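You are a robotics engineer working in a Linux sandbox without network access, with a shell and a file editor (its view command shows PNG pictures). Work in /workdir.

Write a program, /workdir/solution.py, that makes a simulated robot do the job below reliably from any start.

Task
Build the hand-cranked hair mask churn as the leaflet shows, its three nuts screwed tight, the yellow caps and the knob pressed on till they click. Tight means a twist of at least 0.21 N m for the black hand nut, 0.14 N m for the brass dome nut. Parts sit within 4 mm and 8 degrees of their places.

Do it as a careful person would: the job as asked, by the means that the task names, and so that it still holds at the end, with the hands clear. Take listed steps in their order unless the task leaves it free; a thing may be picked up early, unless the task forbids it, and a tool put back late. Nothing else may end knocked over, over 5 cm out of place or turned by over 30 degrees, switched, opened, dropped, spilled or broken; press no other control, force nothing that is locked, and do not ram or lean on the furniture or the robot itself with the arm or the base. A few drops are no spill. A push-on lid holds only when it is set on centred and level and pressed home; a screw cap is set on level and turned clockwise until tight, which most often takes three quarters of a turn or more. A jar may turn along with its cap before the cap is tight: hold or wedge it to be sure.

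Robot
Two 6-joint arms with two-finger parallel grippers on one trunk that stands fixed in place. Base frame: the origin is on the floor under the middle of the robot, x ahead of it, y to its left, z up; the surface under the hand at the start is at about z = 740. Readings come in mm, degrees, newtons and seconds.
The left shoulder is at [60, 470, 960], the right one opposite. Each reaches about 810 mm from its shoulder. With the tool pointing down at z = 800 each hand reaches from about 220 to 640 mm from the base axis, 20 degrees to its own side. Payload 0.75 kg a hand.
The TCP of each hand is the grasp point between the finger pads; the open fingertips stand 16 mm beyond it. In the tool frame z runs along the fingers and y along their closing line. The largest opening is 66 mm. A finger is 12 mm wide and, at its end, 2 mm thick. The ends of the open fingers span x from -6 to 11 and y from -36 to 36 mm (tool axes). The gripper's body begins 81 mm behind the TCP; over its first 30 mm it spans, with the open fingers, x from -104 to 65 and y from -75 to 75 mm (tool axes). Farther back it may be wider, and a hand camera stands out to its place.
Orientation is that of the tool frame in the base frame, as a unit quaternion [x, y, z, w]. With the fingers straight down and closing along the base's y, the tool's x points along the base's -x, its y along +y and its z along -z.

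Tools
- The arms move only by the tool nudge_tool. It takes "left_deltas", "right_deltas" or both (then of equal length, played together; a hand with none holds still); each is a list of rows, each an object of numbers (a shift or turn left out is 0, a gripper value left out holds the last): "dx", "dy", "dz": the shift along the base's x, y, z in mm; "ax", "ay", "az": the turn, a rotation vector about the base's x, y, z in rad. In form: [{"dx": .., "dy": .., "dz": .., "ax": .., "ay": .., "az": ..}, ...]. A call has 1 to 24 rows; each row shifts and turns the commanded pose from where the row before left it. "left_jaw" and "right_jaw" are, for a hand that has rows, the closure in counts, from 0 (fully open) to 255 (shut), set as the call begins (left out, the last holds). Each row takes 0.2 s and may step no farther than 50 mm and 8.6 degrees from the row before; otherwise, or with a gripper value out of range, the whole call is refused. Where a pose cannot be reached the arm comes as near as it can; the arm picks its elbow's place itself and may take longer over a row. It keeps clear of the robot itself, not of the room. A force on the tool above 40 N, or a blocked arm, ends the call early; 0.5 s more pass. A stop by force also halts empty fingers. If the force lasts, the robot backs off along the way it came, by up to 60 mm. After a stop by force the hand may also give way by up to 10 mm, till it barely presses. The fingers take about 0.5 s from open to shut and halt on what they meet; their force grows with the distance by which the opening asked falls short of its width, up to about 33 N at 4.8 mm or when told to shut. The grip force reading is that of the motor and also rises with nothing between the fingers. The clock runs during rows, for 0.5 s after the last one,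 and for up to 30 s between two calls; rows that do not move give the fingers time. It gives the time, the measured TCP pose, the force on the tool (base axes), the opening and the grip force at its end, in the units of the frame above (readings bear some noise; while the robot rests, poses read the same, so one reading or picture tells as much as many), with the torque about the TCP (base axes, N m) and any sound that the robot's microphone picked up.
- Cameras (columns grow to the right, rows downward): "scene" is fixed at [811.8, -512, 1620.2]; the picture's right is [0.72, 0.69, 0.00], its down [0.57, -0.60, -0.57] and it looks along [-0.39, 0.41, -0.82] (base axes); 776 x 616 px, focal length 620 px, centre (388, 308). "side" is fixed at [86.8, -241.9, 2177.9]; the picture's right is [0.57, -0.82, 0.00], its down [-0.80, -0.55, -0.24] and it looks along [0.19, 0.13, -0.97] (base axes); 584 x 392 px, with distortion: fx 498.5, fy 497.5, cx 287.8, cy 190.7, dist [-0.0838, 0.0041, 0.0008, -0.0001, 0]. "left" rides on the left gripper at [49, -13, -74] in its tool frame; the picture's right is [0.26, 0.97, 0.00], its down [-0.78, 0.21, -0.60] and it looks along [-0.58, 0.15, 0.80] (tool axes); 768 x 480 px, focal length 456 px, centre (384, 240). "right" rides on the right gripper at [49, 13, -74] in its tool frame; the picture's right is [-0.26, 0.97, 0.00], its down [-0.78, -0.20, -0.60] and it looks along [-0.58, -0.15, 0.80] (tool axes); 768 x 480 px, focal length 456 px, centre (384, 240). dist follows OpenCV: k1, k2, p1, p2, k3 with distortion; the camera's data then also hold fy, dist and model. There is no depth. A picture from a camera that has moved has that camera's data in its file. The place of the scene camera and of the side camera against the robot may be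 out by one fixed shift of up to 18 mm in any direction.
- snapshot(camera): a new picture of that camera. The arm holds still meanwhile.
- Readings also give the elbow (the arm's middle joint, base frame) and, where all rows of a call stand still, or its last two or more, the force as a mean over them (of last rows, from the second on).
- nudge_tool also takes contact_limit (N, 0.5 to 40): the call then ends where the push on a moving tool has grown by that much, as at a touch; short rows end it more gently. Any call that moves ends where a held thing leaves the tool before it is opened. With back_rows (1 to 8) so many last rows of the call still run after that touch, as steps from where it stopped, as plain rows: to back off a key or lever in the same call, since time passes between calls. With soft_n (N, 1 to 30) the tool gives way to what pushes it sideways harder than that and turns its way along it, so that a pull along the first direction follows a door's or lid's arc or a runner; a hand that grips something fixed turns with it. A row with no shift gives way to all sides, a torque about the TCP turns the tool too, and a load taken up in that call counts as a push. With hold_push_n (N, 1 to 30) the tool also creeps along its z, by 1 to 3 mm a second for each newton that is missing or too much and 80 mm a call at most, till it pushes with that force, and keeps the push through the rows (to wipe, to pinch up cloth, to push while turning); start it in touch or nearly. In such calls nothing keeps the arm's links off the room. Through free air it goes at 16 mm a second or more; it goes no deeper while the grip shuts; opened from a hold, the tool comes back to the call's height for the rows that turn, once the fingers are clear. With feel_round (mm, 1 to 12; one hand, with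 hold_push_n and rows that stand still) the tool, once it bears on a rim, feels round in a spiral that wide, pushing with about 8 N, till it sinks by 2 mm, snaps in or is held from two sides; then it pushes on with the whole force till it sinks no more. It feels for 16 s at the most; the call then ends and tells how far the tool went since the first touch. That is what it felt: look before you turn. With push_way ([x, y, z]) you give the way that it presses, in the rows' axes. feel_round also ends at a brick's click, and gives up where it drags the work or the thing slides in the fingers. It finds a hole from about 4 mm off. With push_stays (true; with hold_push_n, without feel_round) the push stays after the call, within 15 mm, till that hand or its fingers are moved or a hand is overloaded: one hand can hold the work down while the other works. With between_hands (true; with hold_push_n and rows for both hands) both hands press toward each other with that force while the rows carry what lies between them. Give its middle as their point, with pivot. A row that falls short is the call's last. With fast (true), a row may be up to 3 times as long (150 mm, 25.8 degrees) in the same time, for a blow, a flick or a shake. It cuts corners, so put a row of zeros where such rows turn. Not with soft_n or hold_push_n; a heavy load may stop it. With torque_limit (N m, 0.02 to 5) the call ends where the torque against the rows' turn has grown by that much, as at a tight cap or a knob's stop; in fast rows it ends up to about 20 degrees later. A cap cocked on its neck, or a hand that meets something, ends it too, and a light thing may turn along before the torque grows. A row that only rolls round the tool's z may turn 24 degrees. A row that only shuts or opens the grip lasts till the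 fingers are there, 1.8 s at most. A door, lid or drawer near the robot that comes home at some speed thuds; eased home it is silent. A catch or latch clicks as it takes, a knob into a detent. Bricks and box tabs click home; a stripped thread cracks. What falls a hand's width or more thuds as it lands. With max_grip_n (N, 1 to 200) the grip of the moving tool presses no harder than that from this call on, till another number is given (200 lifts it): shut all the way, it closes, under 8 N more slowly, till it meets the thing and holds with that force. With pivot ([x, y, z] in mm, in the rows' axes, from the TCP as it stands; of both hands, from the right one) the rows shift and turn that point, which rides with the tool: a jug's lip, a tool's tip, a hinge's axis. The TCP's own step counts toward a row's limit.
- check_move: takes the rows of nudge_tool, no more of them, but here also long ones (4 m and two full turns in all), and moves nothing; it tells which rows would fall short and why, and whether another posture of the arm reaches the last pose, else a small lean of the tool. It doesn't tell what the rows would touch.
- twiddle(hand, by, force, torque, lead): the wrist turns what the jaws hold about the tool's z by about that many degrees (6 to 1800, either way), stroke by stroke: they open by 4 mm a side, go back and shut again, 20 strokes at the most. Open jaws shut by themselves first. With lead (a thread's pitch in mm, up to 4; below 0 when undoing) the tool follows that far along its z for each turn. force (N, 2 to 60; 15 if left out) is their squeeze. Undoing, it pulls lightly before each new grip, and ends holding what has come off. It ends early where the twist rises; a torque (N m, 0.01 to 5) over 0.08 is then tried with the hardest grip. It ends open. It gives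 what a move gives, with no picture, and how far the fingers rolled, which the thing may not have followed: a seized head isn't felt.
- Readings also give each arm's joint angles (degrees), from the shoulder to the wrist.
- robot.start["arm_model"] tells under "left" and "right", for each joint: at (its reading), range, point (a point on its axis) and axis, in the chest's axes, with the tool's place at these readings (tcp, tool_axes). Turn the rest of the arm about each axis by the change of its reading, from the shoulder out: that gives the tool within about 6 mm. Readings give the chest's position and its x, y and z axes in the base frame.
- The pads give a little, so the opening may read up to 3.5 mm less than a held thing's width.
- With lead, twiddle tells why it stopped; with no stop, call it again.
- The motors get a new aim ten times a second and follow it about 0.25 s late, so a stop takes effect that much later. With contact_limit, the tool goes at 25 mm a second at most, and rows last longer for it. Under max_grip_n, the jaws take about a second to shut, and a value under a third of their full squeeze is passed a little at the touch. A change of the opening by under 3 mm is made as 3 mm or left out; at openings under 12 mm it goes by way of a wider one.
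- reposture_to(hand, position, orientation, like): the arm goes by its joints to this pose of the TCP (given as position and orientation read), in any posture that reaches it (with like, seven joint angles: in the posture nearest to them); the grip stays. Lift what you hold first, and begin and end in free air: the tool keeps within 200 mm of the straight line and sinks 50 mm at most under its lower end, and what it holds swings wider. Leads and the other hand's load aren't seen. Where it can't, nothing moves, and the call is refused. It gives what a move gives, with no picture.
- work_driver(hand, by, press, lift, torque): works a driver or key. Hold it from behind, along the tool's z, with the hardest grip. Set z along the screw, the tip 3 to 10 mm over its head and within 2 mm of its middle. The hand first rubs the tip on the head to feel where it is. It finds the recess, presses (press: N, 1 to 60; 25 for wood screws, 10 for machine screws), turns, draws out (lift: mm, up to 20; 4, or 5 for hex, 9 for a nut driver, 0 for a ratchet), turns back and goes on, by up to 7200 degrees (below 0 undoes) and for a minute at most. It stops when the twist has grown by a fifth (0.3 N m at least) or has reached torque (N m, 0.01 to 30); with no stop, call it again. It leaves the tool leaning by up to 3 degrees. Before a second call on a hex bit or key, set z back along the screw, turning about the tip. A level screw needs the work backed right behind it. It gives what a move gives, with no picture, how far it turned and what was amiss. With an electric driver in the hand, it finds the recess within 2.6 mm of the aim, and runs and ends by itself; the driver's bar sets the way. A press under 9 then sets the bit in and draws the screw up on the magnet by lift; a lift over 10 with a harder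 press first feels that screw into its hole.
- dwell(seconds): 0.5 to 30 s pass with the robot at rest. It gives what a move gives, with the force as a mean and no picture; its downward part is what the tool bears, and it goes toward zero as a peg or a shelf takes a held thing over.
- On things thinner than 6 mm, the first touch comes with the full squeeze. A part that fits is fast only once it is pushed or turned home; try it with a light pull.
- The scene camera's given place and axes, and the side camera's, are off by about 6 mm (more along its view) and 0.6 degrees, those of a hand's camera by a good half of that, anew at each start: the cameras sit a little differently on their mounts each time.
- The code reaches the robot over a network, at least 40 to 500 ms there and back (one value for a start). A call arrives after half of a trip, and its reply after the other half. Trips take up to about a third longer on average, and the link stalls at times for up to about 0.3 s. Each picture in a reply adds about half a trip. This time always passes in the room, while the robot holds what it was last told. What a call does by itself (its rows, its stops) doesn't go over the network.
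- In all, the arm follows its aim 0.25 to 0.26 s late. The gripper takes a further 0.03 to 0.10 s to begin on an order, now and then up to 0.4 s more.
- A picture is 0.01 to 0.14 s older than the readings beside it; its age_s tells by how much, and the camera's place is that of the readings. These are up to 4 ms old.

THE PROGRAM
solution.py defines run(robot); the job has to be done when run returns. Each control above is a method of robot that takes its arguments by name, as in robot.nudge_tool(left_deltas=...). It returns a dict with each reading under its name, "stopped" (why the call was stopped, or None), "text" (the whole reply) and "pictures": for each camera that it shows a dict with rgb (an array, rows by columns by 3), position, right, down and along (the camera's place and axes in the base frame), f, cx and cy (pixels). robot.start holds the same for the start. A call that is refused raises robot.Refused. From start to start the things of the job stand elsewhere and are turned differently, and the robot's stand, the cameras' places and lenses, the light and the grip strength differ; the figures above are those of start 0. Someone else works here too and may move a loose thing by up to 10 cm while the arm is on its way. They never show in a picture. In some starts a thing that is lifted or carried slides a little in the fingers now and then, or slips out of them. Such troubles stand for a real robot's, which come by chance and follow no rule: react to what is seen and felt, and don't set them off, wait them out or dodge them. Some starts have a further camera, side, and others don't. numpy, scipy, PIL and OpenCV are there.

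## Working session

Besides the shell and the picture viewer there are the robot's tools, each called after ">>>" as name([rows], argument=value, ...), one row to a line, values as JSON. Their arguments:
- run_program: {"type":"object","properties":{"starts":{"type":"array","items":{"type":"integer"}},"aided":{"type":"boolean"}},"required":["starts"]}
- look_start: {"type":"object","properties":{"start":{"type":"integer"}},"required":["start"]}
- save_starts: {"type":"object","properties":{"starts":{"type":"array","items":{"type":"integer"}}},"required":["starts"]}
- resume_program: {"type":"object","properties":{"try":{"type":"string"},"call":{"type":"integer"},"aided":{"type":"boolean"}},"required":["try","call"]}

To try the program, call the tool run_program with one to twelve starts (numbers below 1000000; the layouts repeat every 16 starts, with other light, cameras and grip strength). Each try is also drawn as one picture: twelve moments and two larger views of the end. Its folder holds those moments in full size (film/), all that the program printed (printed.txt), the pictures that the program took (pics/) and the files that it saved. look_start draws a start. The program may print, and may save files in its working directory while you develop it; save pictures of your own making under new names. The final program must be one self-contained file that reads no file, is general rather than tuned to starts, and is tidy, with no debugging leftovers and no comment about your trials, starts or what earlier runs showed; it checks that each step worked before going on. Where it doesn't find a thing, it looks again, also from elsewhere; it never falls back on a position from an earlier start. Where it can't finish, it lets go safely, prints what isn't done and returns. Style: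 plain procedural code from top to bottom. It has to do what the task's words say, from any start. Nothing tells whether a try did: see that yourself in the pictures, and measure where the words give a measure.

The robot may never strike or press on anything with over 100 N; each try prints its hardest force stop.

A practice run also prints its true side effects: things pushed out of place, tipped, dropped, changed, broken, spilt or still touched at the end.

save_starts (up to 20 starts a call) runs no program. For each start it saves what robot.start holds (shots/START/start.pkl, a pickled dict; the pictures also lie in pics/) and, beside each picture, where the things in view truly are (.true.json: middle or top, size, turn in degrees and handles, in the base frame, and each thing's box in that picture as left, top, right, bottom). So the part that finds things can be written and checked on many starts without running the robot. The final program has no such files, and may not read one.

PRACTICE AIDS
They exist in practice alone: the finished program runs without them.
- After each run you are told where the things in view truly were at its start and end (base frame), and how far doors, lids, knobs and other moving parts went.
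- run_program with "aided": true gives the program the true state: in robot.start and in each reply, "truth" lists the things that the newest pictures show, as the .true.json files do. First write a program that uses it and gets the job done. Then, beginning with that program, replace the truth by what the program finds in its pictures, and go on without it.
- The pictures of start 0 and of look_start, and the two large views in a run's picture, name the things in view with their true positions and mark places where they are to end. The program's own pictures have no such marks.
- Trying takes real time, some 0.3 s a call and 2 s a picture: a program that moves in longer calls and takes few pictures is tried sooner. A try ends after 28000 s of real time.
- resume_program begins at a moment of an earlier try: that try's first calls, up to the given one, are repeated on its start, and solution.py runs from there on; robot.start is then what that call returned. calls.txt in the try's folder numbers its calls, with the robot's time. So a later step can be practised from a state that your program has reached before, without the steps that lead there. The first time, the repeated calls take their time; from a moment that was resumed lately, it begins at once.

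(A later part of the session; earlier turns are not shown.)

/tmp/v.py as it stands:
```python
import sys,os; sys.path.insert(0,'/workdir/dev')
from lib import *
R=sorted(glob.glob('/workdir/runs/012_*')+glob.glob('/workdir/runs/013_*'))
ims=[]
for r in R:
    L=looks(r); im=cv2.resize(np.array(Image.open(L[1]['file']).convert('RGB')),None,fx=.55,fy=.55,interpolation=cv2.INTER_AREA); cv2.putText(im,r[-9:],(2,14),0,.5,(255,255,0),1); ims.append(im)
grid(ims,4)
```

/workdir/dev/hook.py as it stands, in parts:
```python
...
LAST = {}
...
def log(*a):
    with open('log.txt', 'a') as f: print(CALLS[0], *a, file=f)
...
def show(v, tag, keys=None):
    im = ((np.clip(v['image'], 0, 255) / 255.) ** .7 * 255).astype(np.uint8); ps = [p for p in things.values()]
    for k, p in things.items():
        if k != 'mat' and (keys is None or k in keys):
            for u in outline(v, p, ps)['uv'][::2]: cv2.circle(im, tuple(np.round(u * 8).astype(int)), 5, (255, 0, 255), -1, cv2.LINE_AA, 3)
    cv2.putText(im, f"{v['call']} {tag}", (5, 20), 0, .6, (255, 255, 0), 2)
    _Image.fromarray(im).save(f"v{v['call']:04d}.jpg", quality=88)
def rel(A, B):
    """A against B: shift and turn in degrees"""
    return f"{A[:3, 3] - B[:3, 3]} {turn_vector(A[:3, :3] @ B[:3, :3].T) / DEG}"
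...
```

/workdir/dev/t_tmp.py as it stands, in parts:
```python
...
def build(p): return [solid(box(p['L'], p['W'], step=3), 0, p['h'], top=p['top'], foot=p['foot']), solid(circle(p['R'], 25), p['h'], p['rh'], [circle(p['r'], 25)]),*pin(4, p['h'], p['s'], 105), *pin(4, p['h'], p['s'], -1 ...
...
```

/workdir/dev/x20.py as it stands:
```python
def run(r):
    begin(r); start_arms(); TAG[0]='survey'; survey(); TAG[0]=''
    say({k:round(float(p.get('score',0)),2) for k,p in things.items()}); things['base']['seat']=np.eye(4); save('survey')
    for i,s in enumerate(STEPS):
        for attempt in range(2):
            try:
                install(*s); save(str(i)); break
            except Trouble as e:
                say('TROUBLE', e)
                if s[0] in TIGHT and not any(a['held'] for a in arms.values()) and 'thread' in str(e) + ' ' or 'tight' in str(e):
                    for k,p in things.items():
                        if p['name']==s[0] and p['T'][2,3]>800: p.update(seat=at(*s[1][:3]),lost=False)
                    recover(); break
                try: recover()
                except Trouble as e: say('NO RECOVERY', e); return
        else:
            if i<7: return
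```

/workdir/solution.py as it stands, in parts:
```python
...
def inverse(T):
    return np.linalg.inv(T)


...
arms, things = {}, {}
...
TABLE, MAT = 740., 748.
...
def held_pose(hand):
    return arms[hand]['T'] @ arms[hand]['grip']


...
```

```bash
cd /workdir; cat src/s8_handling.py src/s9_building.py
```

```text
# ---------------------------------------------------------------- looking round

# Points to look at, for the left hand and mirrored for the right, each with the tool's yaw in degrees.
SURVEY = ((330, 430, 15), (330, 270, 15), (330, 100, 15), (450, 20, -20), (500, 0, 100), (560, 120, 50), (570, 280, 15),
          (570, 440, 15), (440, 360, -50), (430, 230, 110))


def views_of(hand, sights, distance):
    views = []
    for point, yaw in sights:
        T = sighting(hand, point, yaw, distance)
        if T is not None:
            travel(hand, T, jaw=66)
            views.append(look(hand))
    return views


def table_sights(hand, yaw_by=0):
    return [(np.array([x, y * SIDE[hand], MAT]), yaw + yaw_by) for x, y, yaw in SURVEY]


def survey():
    """Looks the table over with both hands, calibrates them and finds the parts."""
    views = []
    for hand in SIDE:
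        park(hand)
    for hand in SIDE:
        own = views_of(hand, table_sights(hand), 320)
        park(hand)
        measure_mount(hand, own)
        for view in own:
            aim_view(view)
            mask_fingers(view, 66)
        measure_cast(hand, own)
        views += own
    things['mat'] = find_mat(views)
    for names in (('base', 'bridge'), ('pot', 'bar', 'big gear', 'sleeve'), ('knob', 'bush', 'cap', 'dome nut', 'nut', 'gear')):
        find_all(views, names)
        calibrate(views, [part for part in things.values() if lean(part['T']) < DEG], (6, 5, 4, 3, 2, 2, 1.5))
    find_all(views, ('crank', 'paddle', 'collar'))
    for hand, arm in arms.items():
        arm['T'] = tool_at(hand, arm['q'])


def rounds_of_views(point):
    """Ever more views: first round a point, then of the whole table, then of the whole table from other sides."""
    ring = [(point + [x, y, 0], yaw) for x, y, yaw in ((0, 0, 15), (-70, 0, 60), (0, 70, -30), (70, 0, 40), (0, -70, 0))]
    views = []
    for sights in ([ring, ring], map(table_sights, SIDE), [table_sights(hand, 35) for hand in SIDE]):
        for hand, own in zip(SIDE, sights):
            views += views_of(hand, [sight for sight in own if sight[0][1] * SIDE[hand] > -110], 290)
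            park(hand)
        yield views


def search(key, near):
    """Finds a loose part anew."""
    part = KINDS[key.removesuffix(' 2')]
    for views in rounds_of_views(np.r_[near[:2], MAT]):
        found = find(views, part, apart(key))
        if found and found[0]['score'] > .42:
            things[key] = found[0]
            return
    raise Trouble(f'the {key} is nowhere to be seen')


# ---------------------------------------------------------------- handling

CLOSE = (9, 7, 5, 3, 2, 1.5)
# How far the parts that are free to move in their seats may have shifted and turned there.
PLAY = {'bar': [1.5, 1.5, .1, .003, .003, .04], 'paddle': [1, 1, .1, .012, .012, .05], 'gear': [.7, .7, .1, .01, .01, .07],
        'cap': [.7, .7, .1, .01, .01, .01], 'big gear': [.4, .4, .1, .01, .01, .07], 'crank': [.7, .7, .1, .01, .01, .06],
        'knob': [1.5, 1.5, .1, .01, .01, .01]}


def built():
    return [key for key, part in things.items() if part.get('seat') is not None]


def move_churn(motion):
    for key in built():
        things[key] = moved(things[key], motion)


def check_churn(view, again=False):
    """Fits the firm parts of the churn, as one, to a view; again means that a view from close by was fitted just before."""
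    T = things['base']['T']
    if not again:
        move_churn(at(*T[:2, 3], MAT, heading(T)) @ inverse(T))
    firm = [key for key in built() if things[key]['name'] not in PLAY]
    tries = [([.5, .5, .5, .001, .001, .002], CLOSE[2:])] if again else [([1.5, 1.5, 1.2, .003, .003, .007], CLOSE),
                                                                         ([7, 7, 1.2, .003, .003, .04], (30, 22, 16, 12, *CLOSE))]
    for spread, reaches in tries:
        motion, share, count, _ = fit([view], [things[key] for key in firm], view['tool'][:3, 3], spread,
                                      [part for key, part in things.items() if key not in firm], reaches=reaches)
        if count > 50 and share > .42:
            move_churn(motion)
            return True
    return False


def check_part(views, key, spread, lifts=(0,)):
    """Fits one part to close views, also trying it higher up by lifts; tells whether it still is about where it was."""
    part, others = things[key], apart(key)
    guesses = [part] + [glide(views, moved(part, at(0, 0, lift)), others, 2 * spread[0])[1] for lift in lifts]
    fits = [refined(views, guess, others, spread, CLOSE) for guess in guesses]
    best = max(fits, key=lambda guess: guess['share'] + .03 * (guess is fits[0]))
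    if best['share'] > .35:
        things[key] = best
    return best['share'] > .35


def check_grip(view):
    """Fits the held part to a view of its hand; it may have slid down between the pads, or swung."""
    arm = arms[view['hand']]
    own, pads = [dict(view, T=arm['mount'])], np.array([3., 0, 10])
    down = -view['tool'][2, :3] * [1, 0, 1]
    best = (-1,)
    for slides, swings in (([0], [0]), (np.arange(1.5, min(25, things[arm['held']]['height']), 1.5), [0]), (np.arange(-6, 10, 3), (-.3, -.2, -.1, .1, .2, .3))):
        for slide, swing in [(slide, swing) for slide in slides for swing in swings]:
            part = dict(things[arm['held']], T=twist(np.r_[slide * down, 0, swing, 0], pads) @ arm['grip'])
            motion, share, _, _ = fit(own, [part], pads, [1.5, .5, 1.2, .01, .02 + .03 * (swing != 0), .03], reaches=CLOSE[1:])
            best = max(best, (share - .08 * (slide != 0) - .12 * (swing != 0), motion @ part['T']), key=lambda guess: guess[0])
        if best[0] > (.8 if len(slides) == 1 else .42):
            break
    arm['grip'] = best[1]
    things[arm['held']]['T'] = view['tool'] @ arm['grip']
    return best[0]


def close_in(hand, T, width):
    """Brings the fingers, opened to a width, down round what is to be gripped with the tool at T."""
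    travel(hand, shifted(T, UP * 22), jaw=width)
    line_up(hand, shifted(T, UP * 9), -UP, np.zeros(3), 1.8, 1)
    nudge(hand, UP * (T[2, 3] - arms[hand]['T'][2, 3]), pace=4, contact_limit=15)


def pick(key, hand, grasp):
    arm, part = arms[hand], things[key]
    park(other(hand))
    travel(hand, vantage(hand, part['T'] @ grasp, middle(part), part['size']), jaw=66)
    give = .01 + .04 * (lean(part['T']) > DEG)
    view = look(hand)
    part['lost'] = True
    if not check_part([view], key, [3, 3, .7, give, give, .05]):
        raise Trouble(f'the {key} is not where it was')
    close_in(hand, things[key]['T'] @ grasp, opening(part['name']))
    set_jaw(hand, 0, max_grip_n=200)
    if abs(arm['width'] + 1 - HOLDS[part['name']][0][4]) > 3.2:
        raise Trouble(f'the {key} is not between the fingers')
    grip = inverse(arm['T']) @ things[key]['T']
    arm.update(held=key, grip=shifted(grip, [0, -apply(grip, grasp[:3, 3])[1], 0]))
    things[key]['lost'] = False
    nudge(hand, UP * 40, pace=8)


def held_pose(hand):
    return arms[hand]['T'] @ arms[hand]['grip']


def height(hand, goal):
    """How far the held part is above a goal."""
    return (inverse(goal) @ held_pose(hand))[2, 3]


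def fitting_points(part):
    """The points of a part that have to meet their goal."""
    return np.array([(-105, 0, 0), (105, 0, 0)] if part['name'] == 'bridge' else [(0, 0, 0)])


def aside(hand, goal):
    points = fitting_points(things[arms[hand]['held']])
    return norm((apply(inverse(goal) @ held_pose(hand), points) - points)[:, :2]).max()


def lower(hand, goal, level):
    """Lowers the held part to a level above its goal, as far as it goes freely; tells whether it got there."""
    for beyond in (0, 3, 3, 3):
        before = height(hand, goal)
        nudge(hand, goal[:3, 2] * (level - beyond - before), pace=2.5 if before - level < 50 else 5, rest=1, touching=True, contact_limit=9)
        if height(hand, goal) < level + 2 or before - height(hand, goal) < 1:
            break
    return height(hand, goal) < level + 2.5


def hover(hand, goal, level):
    """Lines the held part up at a level above its goal."""
    grip = arms[hand]['grip']
    points = apply(grip, fitting_points(things[arms[hand]['held']]))
    line_up(hand, goal @ at(0, 0, level) @ inverse(grip), -goal[:3, 2], points, .9, 2)


def feel_round(hand):
    """Lets the held part, which bears on a rim, feel round for its hole."""
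    send({hand: [row([0])] * 2}, hold_push_n=8, push_way=[0, 0, -1], feel_round=4)
    arms[hand]['slack'] = np.zeros(6)


def let_go(hand):
    """Eases the push off and opens the fingers a little."""
    arm = arms[hand]
    nudge(hand, np.zeros(3))
    for _ in range(5):
        if arm['force'][2] > 6:
            send({hand: [row([0, 0, (arm['force'][2] - 3) / 2.2])]})
    key, arm['held'] = arm['held'], None
    things[key]['T'] = held_pose(hand)
    set_jaw(hand, opening(things[key]['name']))


def free_spot(part, near):
    """The place close to a point where a part can be set down on level ground with most room round it."""
    H = heights([other for other in things.values() if other is not part])
    level = (H == floor(MAP)) & on_table(MAP)
    room = np.maximum(*(cv2.distanceTransform(np.uint8(level & (H == z)), cv2.DIST_L2, 3) for z in (MAT, TABLE))) * MAP_CELL
    around = cv2.distanceTransform(np.uint8(H <= MAT + 1), cv2.DIST_L2, 3) * MAP_CELL
    cost = norm(MAP - near[:2]) - 3 * np.minimum(around, 55) + 1e4 * (room < norm(part['skin'][:, :2]).max() + 5)
    return MAP.reshape(-1, 2)[cost.argmin()]


def set_down(hand, goal):
    """Stands the held part on the table."""
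    travel(hand, goal @ at(0, 0, 25) @ inverse(arms[hand]['grip']))
    check_grip(look(hand))
    hover(hand, goal, 9)
    lower(hand, goal, -1)
    key = arms[hand]['held']
    let_go(hand)
    things[key] = settled(things[key], goal[:3, :3], middle(things[key]))


def plan_fetch(key, goals, rise, tilts):
    """The cheapest way to take a part to one of some goals: its cost and its legs, one, or two with a halt on the table."""
    part = things[key]
    direct = plan_grip(key, part['T'], goals, rise, tilts)
    best = direct[0], [direct]
    if direct[0] > 6:
        for near in (np.array([330, 0]), middle(part)):
            xy = free_spot(part, near)
            for yaw in range(0, part['period'] or 90, 90):
                halt = settled(part, rot_z(yaw * DEG), xy)['T']
                first = plan_grip(key, part['T'], turned(halt, 360 if part['period'] > 45 else part['period']), 30)
                if first[0] + 3 < best[0]:
                    second = plan_grip(key, first[3], goals, rise, tilts)
                    best = min(best, (first[0] + second[0] + 3, [first, second]), key=lambda plan: plan[0])
    return best
# ---------------------------------------------------------------- moving the churn within reach

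STUD_TOPS, AXLE_TOP = [(-105, 0, 120), (105, 0, 120)], (-45, 0, 171)


def stretch(T, points):
    """For poses of the base, the longest way from the nearer shoulder to the wrist of an upright hand over one of some points."""
    wrists = apply(T, np.array(points) + [0, 0, HAND + 20])
    return np.minimum(*(norm(wrists - shoulder) for shoulder in SHOULDER.values())).max(-1)


def between(A, B, share):
    return twist(share * untwist(B @ inverse(A), A[:3, 3]), A[:3, 3]) @ A


def base_site(points):
    """The pose to which the base can be slid, clear of the loose parts, that brings some of its points best within reach."""
    T = things['base']['T']
    H = grown(heights([part for key, part in things.items() if key not in built()]), 6)
    if 'bridge' not in built():
        H = np.maximum(H, heights([dict(things['bridge'], solids=[solid(box(130, 82), 0, 8)])]))
    rim = np.insert(things['base']['solids'][0]['outline']['p'], 2, 0, 1)
    askew = wrap(heading(T) - heading(things['mat']['T']), np.pi)
    x, y, share = (a.ravel() for a in np.meshgrid(np.arange(-120, 30, 3.), np.arange(-135, 136, 3.), [0, .5, 1]))
    moves = np.c_[x, y, -share * askew]

    def along(moves, t):
        return pose(rot_z(heading(T) + t * moves[:, 2]), T[:3, 3] + t * moves * [1, 1, 0])

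    cost = np.maximum(stretch(along(moves, 1), points), 565) + .03 * norm(moves[:, :2]) + 20 * np.abs(askew) * (1 - share)
    moves = moves[np.argsort(cost)]
    at_start = (H[cells(apply(T, rim))] > MAT + 1).sum()
    for batch in np.array_split(moves, len(moves) // 500):
        for t in (1, .8, .6, .4, .2):
            batch = batch[(H[cells(apply(along(batch, t), rim))] > MAT + 1).sum(1) <= at_start * (1.2 - t) * 1.25]
        if len(batch):
            return along(batch, 1)[0]
    return T


def bring_within_reach(points):
    """Slides the base, where that helps upright hands to get over some of its points."""
    site, now = base_site(points), stretch(things['base']['T'], points)
    if now > 575 and stretch(site, points) < now - 4:
        slide_base(site)


def slide_base(goal):
    """Slides the base with both hands, which grip the studs or the nuts on them."""
    start, grips = things['base']['T'], {}
    for hand, side in SIDE.items():
        stud = max(apply(start, STUD_TOPS), key=lambda point: side * point[1])
        key = next((key for key in ('nut', 'nut 2') if key in built() and norm(middle(things[key]) - stud) < 20), 'base')
        G, own = grasps(things[key]['name'], np.arange(-10, 46, 5))
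        T = things[key]['T'] @ G
        cost = own + np.where(norm(T[:, :2, 3] - stud[:2]) < 30, 0, np.inf) + grip_costs(hand, T, things[key], apart(key), 40)
        move_churn(goal @ inverse(start))
        cost += grip_costs(hand, things[key]['T'] @ G, things[key], apart(key), 40)
        move_churn(start @ inverse(goal))
        if not np.isfinite(cost.min()):
            raise Trouble('the base cannot be gripped')
        grips[hand] = key, G[cost.argmin()]
    for hand, (key, grasp) in grips.items():
        T = things[key]['T'] @ grasp
        travel(hand, vantage(hand, T, T[:3, 3], 20), jaw=66)
        check_churn(look(hand))
        close_in(hand, things[key]['T'] @ grasp, opening(things[key]['name']))
    send({hand: [row([0])] for hand in SIDE}, jaw=0, max_grip_n=200)
    start, tools = things['base']['T'], {hand: arms[hand]['T'] for hand in SIDE}
    count = int(norm(apply(goal, STUD_TOPS) - apply(start, STUD_TOPS)).max() / 4) + 2
    aims, lag = [between(start, goal, k / count) for k in range(count + 1)], dict(left=0, right=0)
    for _ in range(3):
        follow({hand: [joints_for(hand, shifted(T @ inverse(start) @ tools[hand], 6 * UP + lag[hand])) for T in aims] for hand in SIDE},
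               touching=True, rest=2)
        miss = {hand: ((goal @ inverse(start) @ tools[hand])[:3, 3] - arms[hand]['T'][:3, 3]) * [1, 1, 0] for hand in SIDE}
        if max(map(norm, miss.values())) < 2.5:
            break
        aims, lag = [goal], {hand: lag[hand] + .8 * miss[hand] for hand in SIDE}
    follow({hand: [joints_for(hand, pose(arms[hand]['T'][:3, :3], [*arms[hand]['T'][:2, 3], tools[hand][2, 3]]))] for hand in SIDE}, rest=1)
    was, now = (np.array([T[:3, 3] * [1, 1, 0] for T in poses]) for poses in (tools.values(), [arms[hand]['T'] for hand in SIDE]))
    angle = np.arctan2(*(now[0] - now[1])[1::-1]) - np.arctan2(*(was[0] - was[1])[1::-1])
    move_churn(twist(np.r_[(now - was).mean(0), UP * angle], was.mean(0)))
    for hand, (key, _) in grips.items():
        set_jaw(hand, opening(things[key]['name']) + 6)
    for hand in SIDE:
        T = arms[hand]['T']
        travel(hand, vantage(hand, T, T[:3, 3], 20), jaw=66)
        check_churn(look(hand))
```

```bash
cd /workdir; cat src/sa_steps.py
```

```text
# ---------------------------------------------------------------- building

# The leaflet's steps: the kind of part, its seat on the base (x, y, z, yaw in degrees), the kind of part that it goes on,
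# and how far above its seat it meets that.
STEPS = (('pot', (25, 0, 18, 0), 'base', 5), ('bar', (25, 0, 21.7, 0), 'base', 66),
         ('paddle', (5, 0, 34, 0), 'bar', 28), ('paddle', (45, 0, 34, 0), 'bar', 28),
         ('sleeve', (-105, 0, 18, 0), 'base', 102), ('sleeve', (105, 0, 18, 0), 'base', 102),
         ('bridge', (0, 0, 100, 0), 'base', 37),
         ('nut', (-105, 0, 108, 0), 'base', 12), ('nut', (105, 0, 108, 0), 'base', 12),
         ('collar', (-45, 0, 108, 0), 'base', 63), ('bush', (5, 0, 101.5, 0), 'paddle', 33), ('bush', (45, 0, 101.5, 0), 'paddle', 33),
         ('gear', (5, 0, 116, 90), 'paddle', 21), ('gear', (45, 0, 116, 0), 'paddle', 21),
         ('cap', (5, 0, 129, 0), 'paddle', 8), ('cap', (45, 0, 129, 0), 'paddle', 8),
         ('big gear', (-45, 0, 116, 0), 'base', 55), ('crank', (-45, 0, 150, 90), 'big gear', 21),
         ('dome nut', (-45, 0, 160, 0), 'base', 11), ('knob', (-45, 45, 160, 0), 'crank', 16))
# The steps in degrees by which parts with squares or teeth are turned till they drop in.
TURNS = {'gear': 6, 'big gear': 4, 'crank': 4}
# The twist to which nuts are tightened, how far above their seats their threads begin, and how far the wrist swings to either side.
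TIGHT, THREAD, SWING = {'nut': .3, 'dome nut': .22}, 6, 150 * DEG


def nearest_built(name, seat):
    return min((key for key in built() if things[key]['name'] == name), key=lambda key: norm((things[key]['seat'] - seat)[:3, 3]))


def goal_on(host, seat):
    """Where a seat is, going by where the part is that carries it."""
    return things[host]['T'] @ inverse(things[host]['seat']) @ seat


def off_seat(key, seat):
    """A part's pose as seen from a seat."""
    return inverse(things['base']['T'] @ seat) @ things[key]['T']


def snap(key):
    """Puts a built part in the middle of its seat, turned as it is."""
    part = things[key]
    part['T'] = things['base']['T'] @ part['seat'] @ at(0, 0, 0, heading(off_seat(key, part['seat'])))


def fetch(name, seat, rise):
    """Takes up a loose part of a kind; gives the hand, and the seat turned as the part is to come on it."""
    goals = turned(things['base']['T'] @ seat, KINDS[name]['period'])
    tilts = np.zeros(1) if name in TIGHT else TILTS
    plans = {key: plan_fetch(key, goals, rise, tilts) for key, part in things.items() if part['name'] == name and key not in built()}
    key = min(plans, key=lambda key: plans[key][0])
    cost, legs = plans[key]
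    if not np.isfinite(cost):
        raise Trouble(f'no hand can bring the {key} to its place')
    for leg in legs:
        _, hand, grasp, goal = leg
        pick(key, hand, grasp)
        if leg is not legs[-1]:
            set_down(hand, goal)
    return hand, inverse(things['base']['T']) @ goal


def watch(hand):
    """Lets the free hand look at the churn and the held part, and takes the churn to lie against that part as it shows."""
    key, helper = arms[hand]['held'], other(hand)
    stud = max(apply(things['base']['T'], STUD_TOPS), key=lambda point: point[1] * SIDE[helper])
    for view in views_of(helper, [(stud, 50)], 250):
        if check_churn(view):
            seen = refined([view], things[key], apart(key), [3, 3, 3, .02, .02, .02], CLOSE)
            if seen['share'] > .4:
                move_churn(things[key]['T'] @ inverse(seen['T']))


def aim(hand, host, seat, entry):
    """Looks at the host and the held part, and lines that up just above where they meet; gives the goal."""
    arm, goal = arms[hand], goal_on(host, seat)
    blind = arm['held'] == 'bridge'
    if not blind:
        travel(hand, vantage(hand, goal @ at(0, 0, entry + 20) @ inverse(arm['grip']), apply(goal, [0, 0, entry]), 15))
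        view = look(hand)
        check_grip(view)
        if not check_churn(view):
            raise Trouble('the churn is not where it was')
        if things[host]['name'] in PLAY:
            check_part([view], host, PLAY[things[host]['name']])
    travel(hand, goal_on(host, seat) @ at(0, 0, entry + 24) @ inverse(arm['grip']))
    for again in range(4):
        hover(hand, goal_on(host, seat), entry + 8)
        view = look(hand)
        check_grip(view)
        if blind:
            watch(hand)
        elif not again:
            check_churn(view, again=True)
        goal = goal_on(host, seat)
        if aside(hand, goal) < 1 and height(hand, goal) > entry + 2:
            break
    return goal


def enter(hand, goal, level):
    """Lowers the held part to a level, and feels round for the way where it is held up; tells whether it got there."""
    for _ in range(3):
        if lower(hand, goal, level):
            return True
        check_grip(look(hand))
        before = height(hand, goal)
        if before < level + 2.5:
            return True
        feel_round(hand)
        if height(hand, goal) > before - 1.5:
            return False
    return lower(hand, goal, level)


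def shift_to(hand, goal, within):
    """Moves the held part, with what it draws along, close to a goal."""
    for _ in range(5):
        if aside(hand, goal) > within:
            go(hand, goal @ inverse(arms[hand]['grip']), rest=1)


def mesh(hand, goal, place, entry):
    """Lowers a part with a square or teeth, turning it to and fro till it drops in, and then turns it as its place is turned."""
    arm = arms[hand]
    if not enter(hand, goal, entry - 7):
        return False
    for count in (1, -1, 2, -2, 3, 0):
        if lower(hand, goal, .5):
            break
        nudge(hand, UP * 4)
        go(hand, goal @ at(0, 0, height(hand, goal), count * TURNS[things[arm['held']]['name']] * DEG) @ inverse(arm['grip']), touching=True)
    else:
        if not enter(hand, goal, .5):
            return False
    askew = wrap(heading(place) - heading(held_pose(hand)))
    if abs(askew) > 3 * DEG:
        go(hand, held_pose(hand) @ at(0, 0, 0, askew) @ inverse(arm['grip']), touching=True)
    return True


def press(hand, goal, entry):
    """Presses the held part on its pin; tells whether it clicked."""
    if not enter(hand, goal, entry - 4):
        return False
    for force in (8, 14, 20, 26, 32):
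        T = arms[hand]['T']
        if 'click' in bear(hand, shifted(T, (goal - held_pose(hand))[:3, 3] * [1, 1, 0]), force)['text']:
            return True
    return False


def settle(hand, goal, seat, entry):
    """Brings the held part from above its goal into its seat, a nut to the start of its thread; tells whether it got there."""
    name, place = things[arms[hand]['held']]['name'], things['base']['T'] @ seat
    if name in TURNS:
        return mesh(hand, goal, place, entry)
    if name in ('cap', 'knob'):
        return press(hand, goal, entry)
    if name == 'bush':
        if not enter(hand, goal, 9.5):
            return False
        goal = place
        shift_to(hand, goal @ at(0, 0, 9.5), 1)
    if not enter(hand, goal, THREAD if name in TIGHT else .5):
        return False
    if name in ('bar', 'paddle'):
        shift_to(hand, place @ at(0, 0, 1.5), 1.1)
    if name in TIGHT:
        bear(hand, arms[hand]['T'], 3)
        roll(hand, SWING, torque_limit=.15)
    return True


def tighten(hand, key, seat):
    """Turns a nut that sits on its thread, stroke by stroke, till it is tight."""
    arm, name = arms[hand], things[key]['name']
    width, snug = HOLDS[name][0][4] + 9, False
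    for _ in range(14):
        roll(hand, -SWING)
        view = look(hand)
        check_churn(view)
        if not check_part([view], key, [1, 1, 1.5, .005, .005, .15], (0, -2.5, 2.5)):
            raise Trouble(f'the {key} is not on its thread')
        T = pose(rot_z(heading(arm['T'] @ pose(DOWN, np.zeros(3)))) @ DOWN, things[key]['T'][:3, 3] + 20 * UP)
        miss = (T - arm['T'])[:3, 3]
        if norm(miss[:2]) > 1.8 or abs(miss[2]) > 2.5:
            close_in(hand, T, width)
        if not snug:
            set_jaw(hand, 0, max_grip_n=12)
            snug = bool(roll(hand, SWING - 20 * DEG, pace=16, torque_limit=.12)['stopped'])
        if snug:
            set_jaw(hand, 0, max_grip_n=200)
            tight = roll(hand, min(SWING, arm['q'][5] + 45 * DEG), pace=1, torque_limit=TIGHT[name])['stopped']
            if tight:
                set_jaw(hand, width)
                return
            snug = arm['q'][5] > SWING - 2 * DEG
        set_jaw(hand, width)
    raise Trouble(f'the {key} does not get tight')


def verify(hand, key, seat):
    """Looks whether a part that was let go sits in its seat, and enters it as built."""
    part = things[key]
    part.update(T=things['base']['T'] @ seat @ at(0, 0, 0, heading(off_seat(key, seat))), lost=True)
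    travel(hand, vantage(hand, arms[hand]['T'], middle(part), min(part['size'], 40)), jaw=66)
    view = look(hand)
    part['seat'] = seat
    check_churn(view)
    found = check_part([view], key, [2, 2, 1.5, .015, .015, .06], (0, 3, 6))
    off = off_seat(key, seat)
    things[key].update(lost=not found, seat=None)
    if not found or off[2, 3] > 3 or norm(off[:2, 3]) > 4 or lean(off) > 6 * DEG:
        raise Trouble(f'the {key} does not sit in its place')
    things[key]['seat'] = seat
    snap(key)
    if part['name'] in PLAY:
        check_part([view], key, PLAY[part['name']])


def install(name, place, host_name, entry):
    if name in ('pot', *TIGHT):
        bring_within_reach([AXLE_TOP] + STUD_TOPS * (name != 'dome nut'))
    seat = at(*place[:3], place[3] * DEG)
    host = nearest_built(host_name, seat)
    hand, seat = fetch(name, seat, entry + 25)
    key = arms[hand]['held']
    for _ in range(3):
        goal = aim(hand, host, seat, entry)
        if settle(hand, goal, seat, entry):
            break
        nudge(hand, UP * (entry + 15 - height(hand, goal)), pace=8)
    else:
        raise Trouble(f'the {key} does not go into its place')
    let_go(hand)
    park(other(hand))
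    if name in TIGHT:
        tighten(hand, key, seat)
    verify(hand, key, seat)
    if name == 'bush':
        snap(host)


def recover():
    """Frees both hands, and finds anew what is not known to be where it was."""
    for hand, arm in arms.items():
        if arm['held']:
            part = things[arm['held']]
            set_down(hand, plan_halt(hand))
        elif arm['width'] < 60:
            set_jaw(hand, min(arm['width'] + 14, 66))
        park(hand)
    for key in [key for key, part in things.items() if part.get('lost')]:
        search(key, middle(things[key]))


def plan_halt(hand):
    """A free place on the table where a hand can stand what it holds."""
    arm = arms[hand]
    part = things[arm['held']]
    goals = np.vstack([turned(settled(part, np.eye(3), free_spot(part, np.array([x, y * SIDE[hand]])))['T'], 0)
                       for x, y in ((320, 200), (450, 250), (350, 350))])
    return goals[grip_costs(hand, goals @ inverse(arm['grip']), dict(part, T=goals[0]), apart(arm['held']), 30).argmin()]
```

```bash
cd /workdir; cat > dev/hook1.py <<'EOF'
def wrap_fn(name, after, before=lambda *a, **k: None):
    f = globals()[name]
    def g(*a, **k):
        s = before(*a, **k); r = f(*a, **k); after(s, r, *a, **k); return r
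    globals()[name] = g
def tilt_of(G): return round(np.degrees(np.arctan2(-G[2, 0], -G[2, 2])))
def _a(_, r, *a, **k): LAST['fit'] = (round(r[1], 2), r[2])
wrap_fn('fit', _a)
def _a(T, ok, views, key, spread, *_): log('part', key, ok, round(things[key].get('share', 0), 2), rel(things[key]['T'], T), 'at', (inverse(things['base']['T']) @ things[key]['T'])[:3, 3], 'tool', (inverse(things[key]['T']) @ views[-1]['tool'])[:3, 3]); show(views[-1], 'part ' + key)
wrap_fn('check_part', _a, lambda views, key, spread, *_: things[key]['T'])
def _a(G, s, view): log('grip', np.round(s, 2), rel(arms[view['hand']]['grip'], G)); show(view, 'grip')
wrap_fn('check_grip', _a, lambda view: arms[view['hand']]['grip'])
def _a(T, s, view, again=False): log('churn', s, LAST.get('fit'), rel(things['base']['T'], T), 'z', round(things['base']['T'][2, 3] - MAT, 1)); show(view, 'churn')
wrap_fn('check_churn', _a, lambda view, again=False: things['base']['T'])
def _a(_, r, key, *a): log('plan', key, round(r[0], 1), [(l[1], round(l[0], 1), 'tilt', tilt_of(l[2]), l[3][:3, 3]) for l in r[1] if len(l) > 1])
wrap_fn('plan_fetch', _a)
def off(hand, goal): return (inverse(goal) @ held_pose(hand))[:3, 3]
def _a(_, r, hand, goal, level): log('lower', round(level, 1), r, off(hand, goal), arms[hand]['force'])
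wrap_fn('lower', _a)
def _a(_, r, hand, goal, level): log('hover', round(level, 1), off(hand, goal))
wrap_fn('hover', _a)
EOF
cat > dev/b.sh <<'EOF'
#!/bin/sh
# usage: dev/b.sh main.py  -> dev build
cd /workdir && python3 build.py dev/hook.py dev/hook1.py dev/hook2.py "$@" && python3 -c "import solution; print('ok', solution.run)"
EOF
chmod +x dev/b.sh; dev/b.sh dev/x20.py; cat dev/s.sh; cat dev/v.py; python3 -m pyflakes solution.py 2>&1 | head
```

```text
ok <function run at 0x7f14ae9cdb20>
# short log: no plain moves
sh /workdir/dev/l.sh $1 ${2:-0} ${3:-99999} 2000 | sed -E 's/np.float64//g; s/array//g; s/stopped in row ([0-9]+) \([a-z]+ hand\): /STOP\1 /g; s/; the commanded pose[^S]*//g; s/the force on the tool changed by as much as was asked/contact/g' | grep -v -E '^[0-9]+ \{(left|right): [0-9]+(, (left|right)_jaw: [0-9]+)?\} .* g=[0-9.]+ $' | cut -c1-${4:-200}
# usage: v.py run [call numbers or a-b] : sheet of overlays
import sys,glob; from PIL import Image; import numpy as np
d=glob.glob(f'/workdir/runs/{sys.argv[1]}*')[0]; fs=sorted(glob.glob(d+'/v*.jpg')); num=lambda f:int(f[-8:-4]); out=[]
for a in sys.argv[2:]:
    lo,hi=(map(int,a.split('-')) if '-' in a else (int(a),int(a))); out+=[f for f in fs if lo<=num(f)<=hi]
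out=out or fs; cols=1 if len(out)==1 else 2 if len(out)<=4 else 3; w=768 if cols<3 else 600
ims=[np.array(Image.open(f).resize((w,w*5//8),Image.LANCZOS)) for f in out[:12]]; ims+=[ims[0]*0]*(-len(ims)%cols)
Image.fromarray(np.vstack([np.hstack(ims[i:i+cols]) for i in range(0,len(ims),cols)])).save('/tmp/a.png')
python3.13: No module named pyflakes
```

>>> run_program(starts=[2,5], aided=true)

```text
start 2: the program ran to its end; ended at 1102 s after 419 calls; force stops 0; side effects: none; picture: runs/031_start2/film.png
truly, at the start (base frame, mm): churn base middle [493.0, 10.0, 808.0], turned -90.0 degrees; enamel pot middle [564.0, 219.0, 783.0], turned -155.0 degrees; pivot bar middle [603.0, 408.0, 768.0], turned 16.0 degrees; wire paddle middle [341.0, 165.0, 800.0], turned -2.0 degrees; black sleeve middle [408.0, 360.0, 789.0], turned -90.0 degrees; brass bush middle [325.0, 224.0, 755.0], turned -72.0 degrees; small gear middle [483.0, -288.0, 754.0], turned -128.0 degrees; wire paddle middle [341.0, 441.0, 792.0], turned -174.0 degrees; black sleeve middle [343.0, 360.0, 789.0], turned -90.0 degrees; brass bush middle [551.0, 354.0, 755.0], turned 180.0 degrees; small gear middle [624.0, -389.0, 752.0], turned -6.0 degrees; green bridge middle [353.0, 10.0, 791.0], turned -90.0 degrees; steel collar middle [295.0, -35.0, 751.0], turned -144.0 degrees; big gear middle [522.0, -204.0, 770.0], turned -94.0 degrees; crank arm middle [403.0, -195.0, 761.0], turned -90.0 degrees; yellow shaft cap middle [534.0, -417.0, 747.0], turned -21.0 degrees
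truly, at the end (base frame, mm): churn base middle [473.0, -37.0, 808.0], turned -90.0 degrees; enamel pot middle [474.0, -11.0, 801.0], turned 157.0 degrees; pivot bar middle [471.0, -10.0, 790.0], turned -122.0 degrees; wire paddle middle [490.0, -12.0, 804.0], turned 140.0 degrees; black sleeve middle [417.0, 350.0, 789.0], turned -90.0 degrees; brass bush middle [334.0, 214.0, 755.0], turned -72.0 degrees; small gear middle [494.0, -298.0, 754.0], turned -128.0 degrees; wire paddle middle [341.0, 441.0, 792.0], turned -174.0 degrees; black sleeve middle [352.0, 350.0, 789.0], turned -90.0 degrees; brass bush middle [560.0, 345.0, 755.0], turned 180.0 degrees; small gear middle [636.0, -398.0, 752.0], turned -4.0 degrees; green bridge middle [363.0, 0.0, 791.0], turned -90.0 degrees; steel collar middle [296.0, -38.0, 744.0], turned -162.0 degrees; big gear middle [533.0, -214.0, 770.0], turned -93.0 degrees; crank arm middle [414.0, -205.0, 761.0], turned -90.0 degrees; yellow shaft cap middle [534.0, -417.0, 747.0], turned -21.0 degrees
46 {'mat': 0.0, 'bridge': 0.78, 'base': 0.69, 'sleeve': 0.87, 'sleeve 2': 0.85, 'big gear': 0.77, 'bar': 0.76, 'pot': 0.69, 'cap': 0.87, 'knob': 0.87, 'gear': 0.86, 'dome nut': 0.85, 'nut': 0.84, 'gear 2': 0.82, 'bush': 0.76, 'cap 2': 0.75, 'nut 2': 0.74, 'bush 2': 0.7, 'collar': 0.78, 'paddle': 0.71, 'crank': 0.7, 'paddle 2': 0.69}
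46 saved survey t=109
70 slid [488.5  13.5 747.9] [458.5 -22.5 747.9] [457.2 -23.6 747.9] 570 592
98 verify pot 0.79 mine [25.  0. 53.] yaw -135.1 tilt 0.0 true [27.  0. 53.] yaw -110.0 tilt 0 z [18. 88.]
98 saved 0 t=243
164 TROUBLE the bar does not sit in its place
259 verify bar 0.39 mine [26.2 -0.5 41.7] yaw 175.9 tilt 0.0 true [27.  2. 42.] yaw -31.0 tilt 0 z [22. 62.]
259 saved 1 t=706
263 TROUBLE the paddle 2 is not where it was
281 found paddle 2 0.57 [345.7 157.5 798.8] tilt 0 was [335.6 167.9 799.4]
304 TROUBLE the paddle 2 does not sit in its place
419 NO RECOVERY the paddle 2 is nowhere to be seen

start 5: the program crashed; ended at 1940 s after 899 calls; force stops 3, the hardest at 42 N; side effects: none; picture: runs/031_start5/film.png
truly, at the start (base frame, mm): churn base middle [493.0, 10.0, 808.0], turned -90.0 degrees; enamel pot middle [550.0, 232.0, 783.0], turned -90.0 degrees; pivot bar middle [577.0, 434.0, 765.0], turned -58.0 degrees; wire paddle middle [417.0, 180.0, 800.0], turned 151.0 degrees; black sleeve middle [408.0, 360.0, 789.0], turned -90.0 degrees; brass bush middle [288.0, 216.0, 751.0], turned 172.0 degrees; small gear middle [512.0, -416.0, 746.0], turned 15.0 degrees; wire paddle middle [475.0, 369.0, 800.0], turned 96.0 degrees; black sleeve middle [343.0, 360.0, 789.0], turned -90.0 degrees; brass bush middle [306.0, 283.0, 755.0], turned -168.0 degrees; small gear middle [605.0, -369.0, 754.0], turned -176.0 degrees; green bridge middle [353.0, 10.0, 791.0], turned -90.0 degrees; steel collar middle [493.0, -244.0, 752.0], turned -144.0 degrees; big gear middle [558.0, -195.0, 770.0], turned -90.0 degrees; crank arm middle [451.0, -182.0, 761.0], turned -163.0 degrees; yellow shaft cap middle [357.0, -373.0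, 755.0], turned 115.0 degrees
truly, at the end (base frame, mm): churn base middle [440.0, -50.0, 808.0], turned -86.0 degrees; enamel pot middle [438.0, -26.0, 801.0], turned -38.0 degrees; pivot bar middle [438.0, -25.0, 790.0], turned -86.0 degrees; wire paddle middle [439.0, -45.0, 834.0], turned 95.0 degrees; black sleeve middle [446.0, -155.0, 807.0], turned -161.0 degrees; brass bush middle [439.0, -45.0, 856.0], turned -56.0 degrees; small gear middle [436.0, -5.0, 870.0], turned -89.0 degrees; wire paddle middle [436.0, -5.0, 834.0], turned -3.0 degrees; black sleeve middle [433.0, 55.0, 807.0], turned -148.0 degrees; brass bush middle [436.0, -5.0, 857.0], turned 110.0 degrees; small gear middle [439.0, -45.0, 870.0], turned -179.0 degrees; green bridge middle [439.0, -50.0, 883.0], turned -87.0 degrees; steel collar middle [442.0, -95.0, 860.0], turned -138.0 degrees; big gear middle [442.0, -95.0, 886.0], turned 99.0 degrees; crank arm middle [446.0, -205.0, 761.0], turned 171.0 degrees; yellow shaft cap middle [355.0, -375.0, 755.0], turned 115.0 degrees
yaw -74.0 tilt 0 z [ 18. 100.]
217 saved 4 t=450
240 verify sleeve 2 0.88 mine [105.  -0.  59.] yaw -149.8 tilt 0.0 true [106.  -1.  59.] yaw -62.0 tilt 0 z [ 18. 100.]
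240 saved 5 t=497
268 verify bridge 0.75 mine [  0.    0.  135.5] yaw 0.1 tilt 0.0 true [  0.   0. 135.] yaw 0.0 tilt 0 z [100. 171.]
268 saved 6 t=559
350 verify nut 0.66 mine [-105.    0.  116.] yaw 60.6 tilt 0.0
350 saved 7 t=712
363 TROUBLE the nut 2 is not between the fingers
378 found nut 2 0.64 [ 289.  -241.4  750.7] tilt 32 was [ 288.4 -241.8  751.4]
390 TROUBLE the nut 2 is not between the fingers
405 found nut 2 0.66 [ 288.7 -241.8  751.6] tilt 33 was [ 288.2 -241.4  750.9]
424 verify collar 0.86 mine [-45.  -0. 112.] yaw -74.9 tilt 0.0 true [-46.    0.2 112. ] yaw -39.0 tilt 0 z [108. 116.]
424 saved 9 t=857
450 verify bush 2 0.84 mine [  5.   -0.  108.7] yaw 29.2 tilt 0.0 true [  5.    1.1 108. ] yaw 24.0 tilt 0 z [101. 116.]
450 saved 10 t=906
475 verify bush 0.78 mine [ 45.   -0.  108.8] yaw 165.0 tilt 0.0 true [ 44.   -0.2 108. ] yaw 179.0 tilt 0 z [101. 116.]
475 saved 11 t=953
502 verify gear 2 0.82 mine [  6.2  -0.9 122. ] yaw -90.1 tilt 0.1 true [  5.   -0.9 122. ] yaw -90.0 tilt 0 z [116. 128.]
502 saved 12 t=1012
548 verify gear 0.91 mine [ 45.6   0.2 122. ] yaw -179.8 tilt 0.2 true [ 45.    0.8 122. ] yaw 0.0 tilt 0 z [116. 128.]
548 saved 13 t=1104
608 TROUBLE the cap 2 does not go into its place
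670 TROUBLE the cap 2 does not go into its place
745 TROUBLE the cap 2 does not go into its place
805 TROUBLE the churn is not where it was
843 verify big gear 0.8 mine [-44.7  -0.1 138. ] yaw -0.2 tilt 0.2 true [-45.1   0.1 138. ] yaw 179.0 tilt 0 z [116. 160.]
843 saved 16 t=1798
843 TROUBLE no hand can bring the crank to its place
845 TROUBLE no hand can bring the crank to its place
895 TROUBLE the dome nut is not on its thread
Traceback (most recent call last):
  File "solution.py", line 1911, in run
    install(*s); save(str(i)); break
    ~~~~~~~^^^^
  File "solution.py", line 1752, in install
    host = nearest_built(host_name, seat)
  File "solution.py", line 1553, in nearest_built
    return min((key for key in built() if things[key]['name'] == name), key=lambda key: norm((things[key]['seat'] - seat)[:3, 3]))
ValueError: min() iterable argument is empty
```

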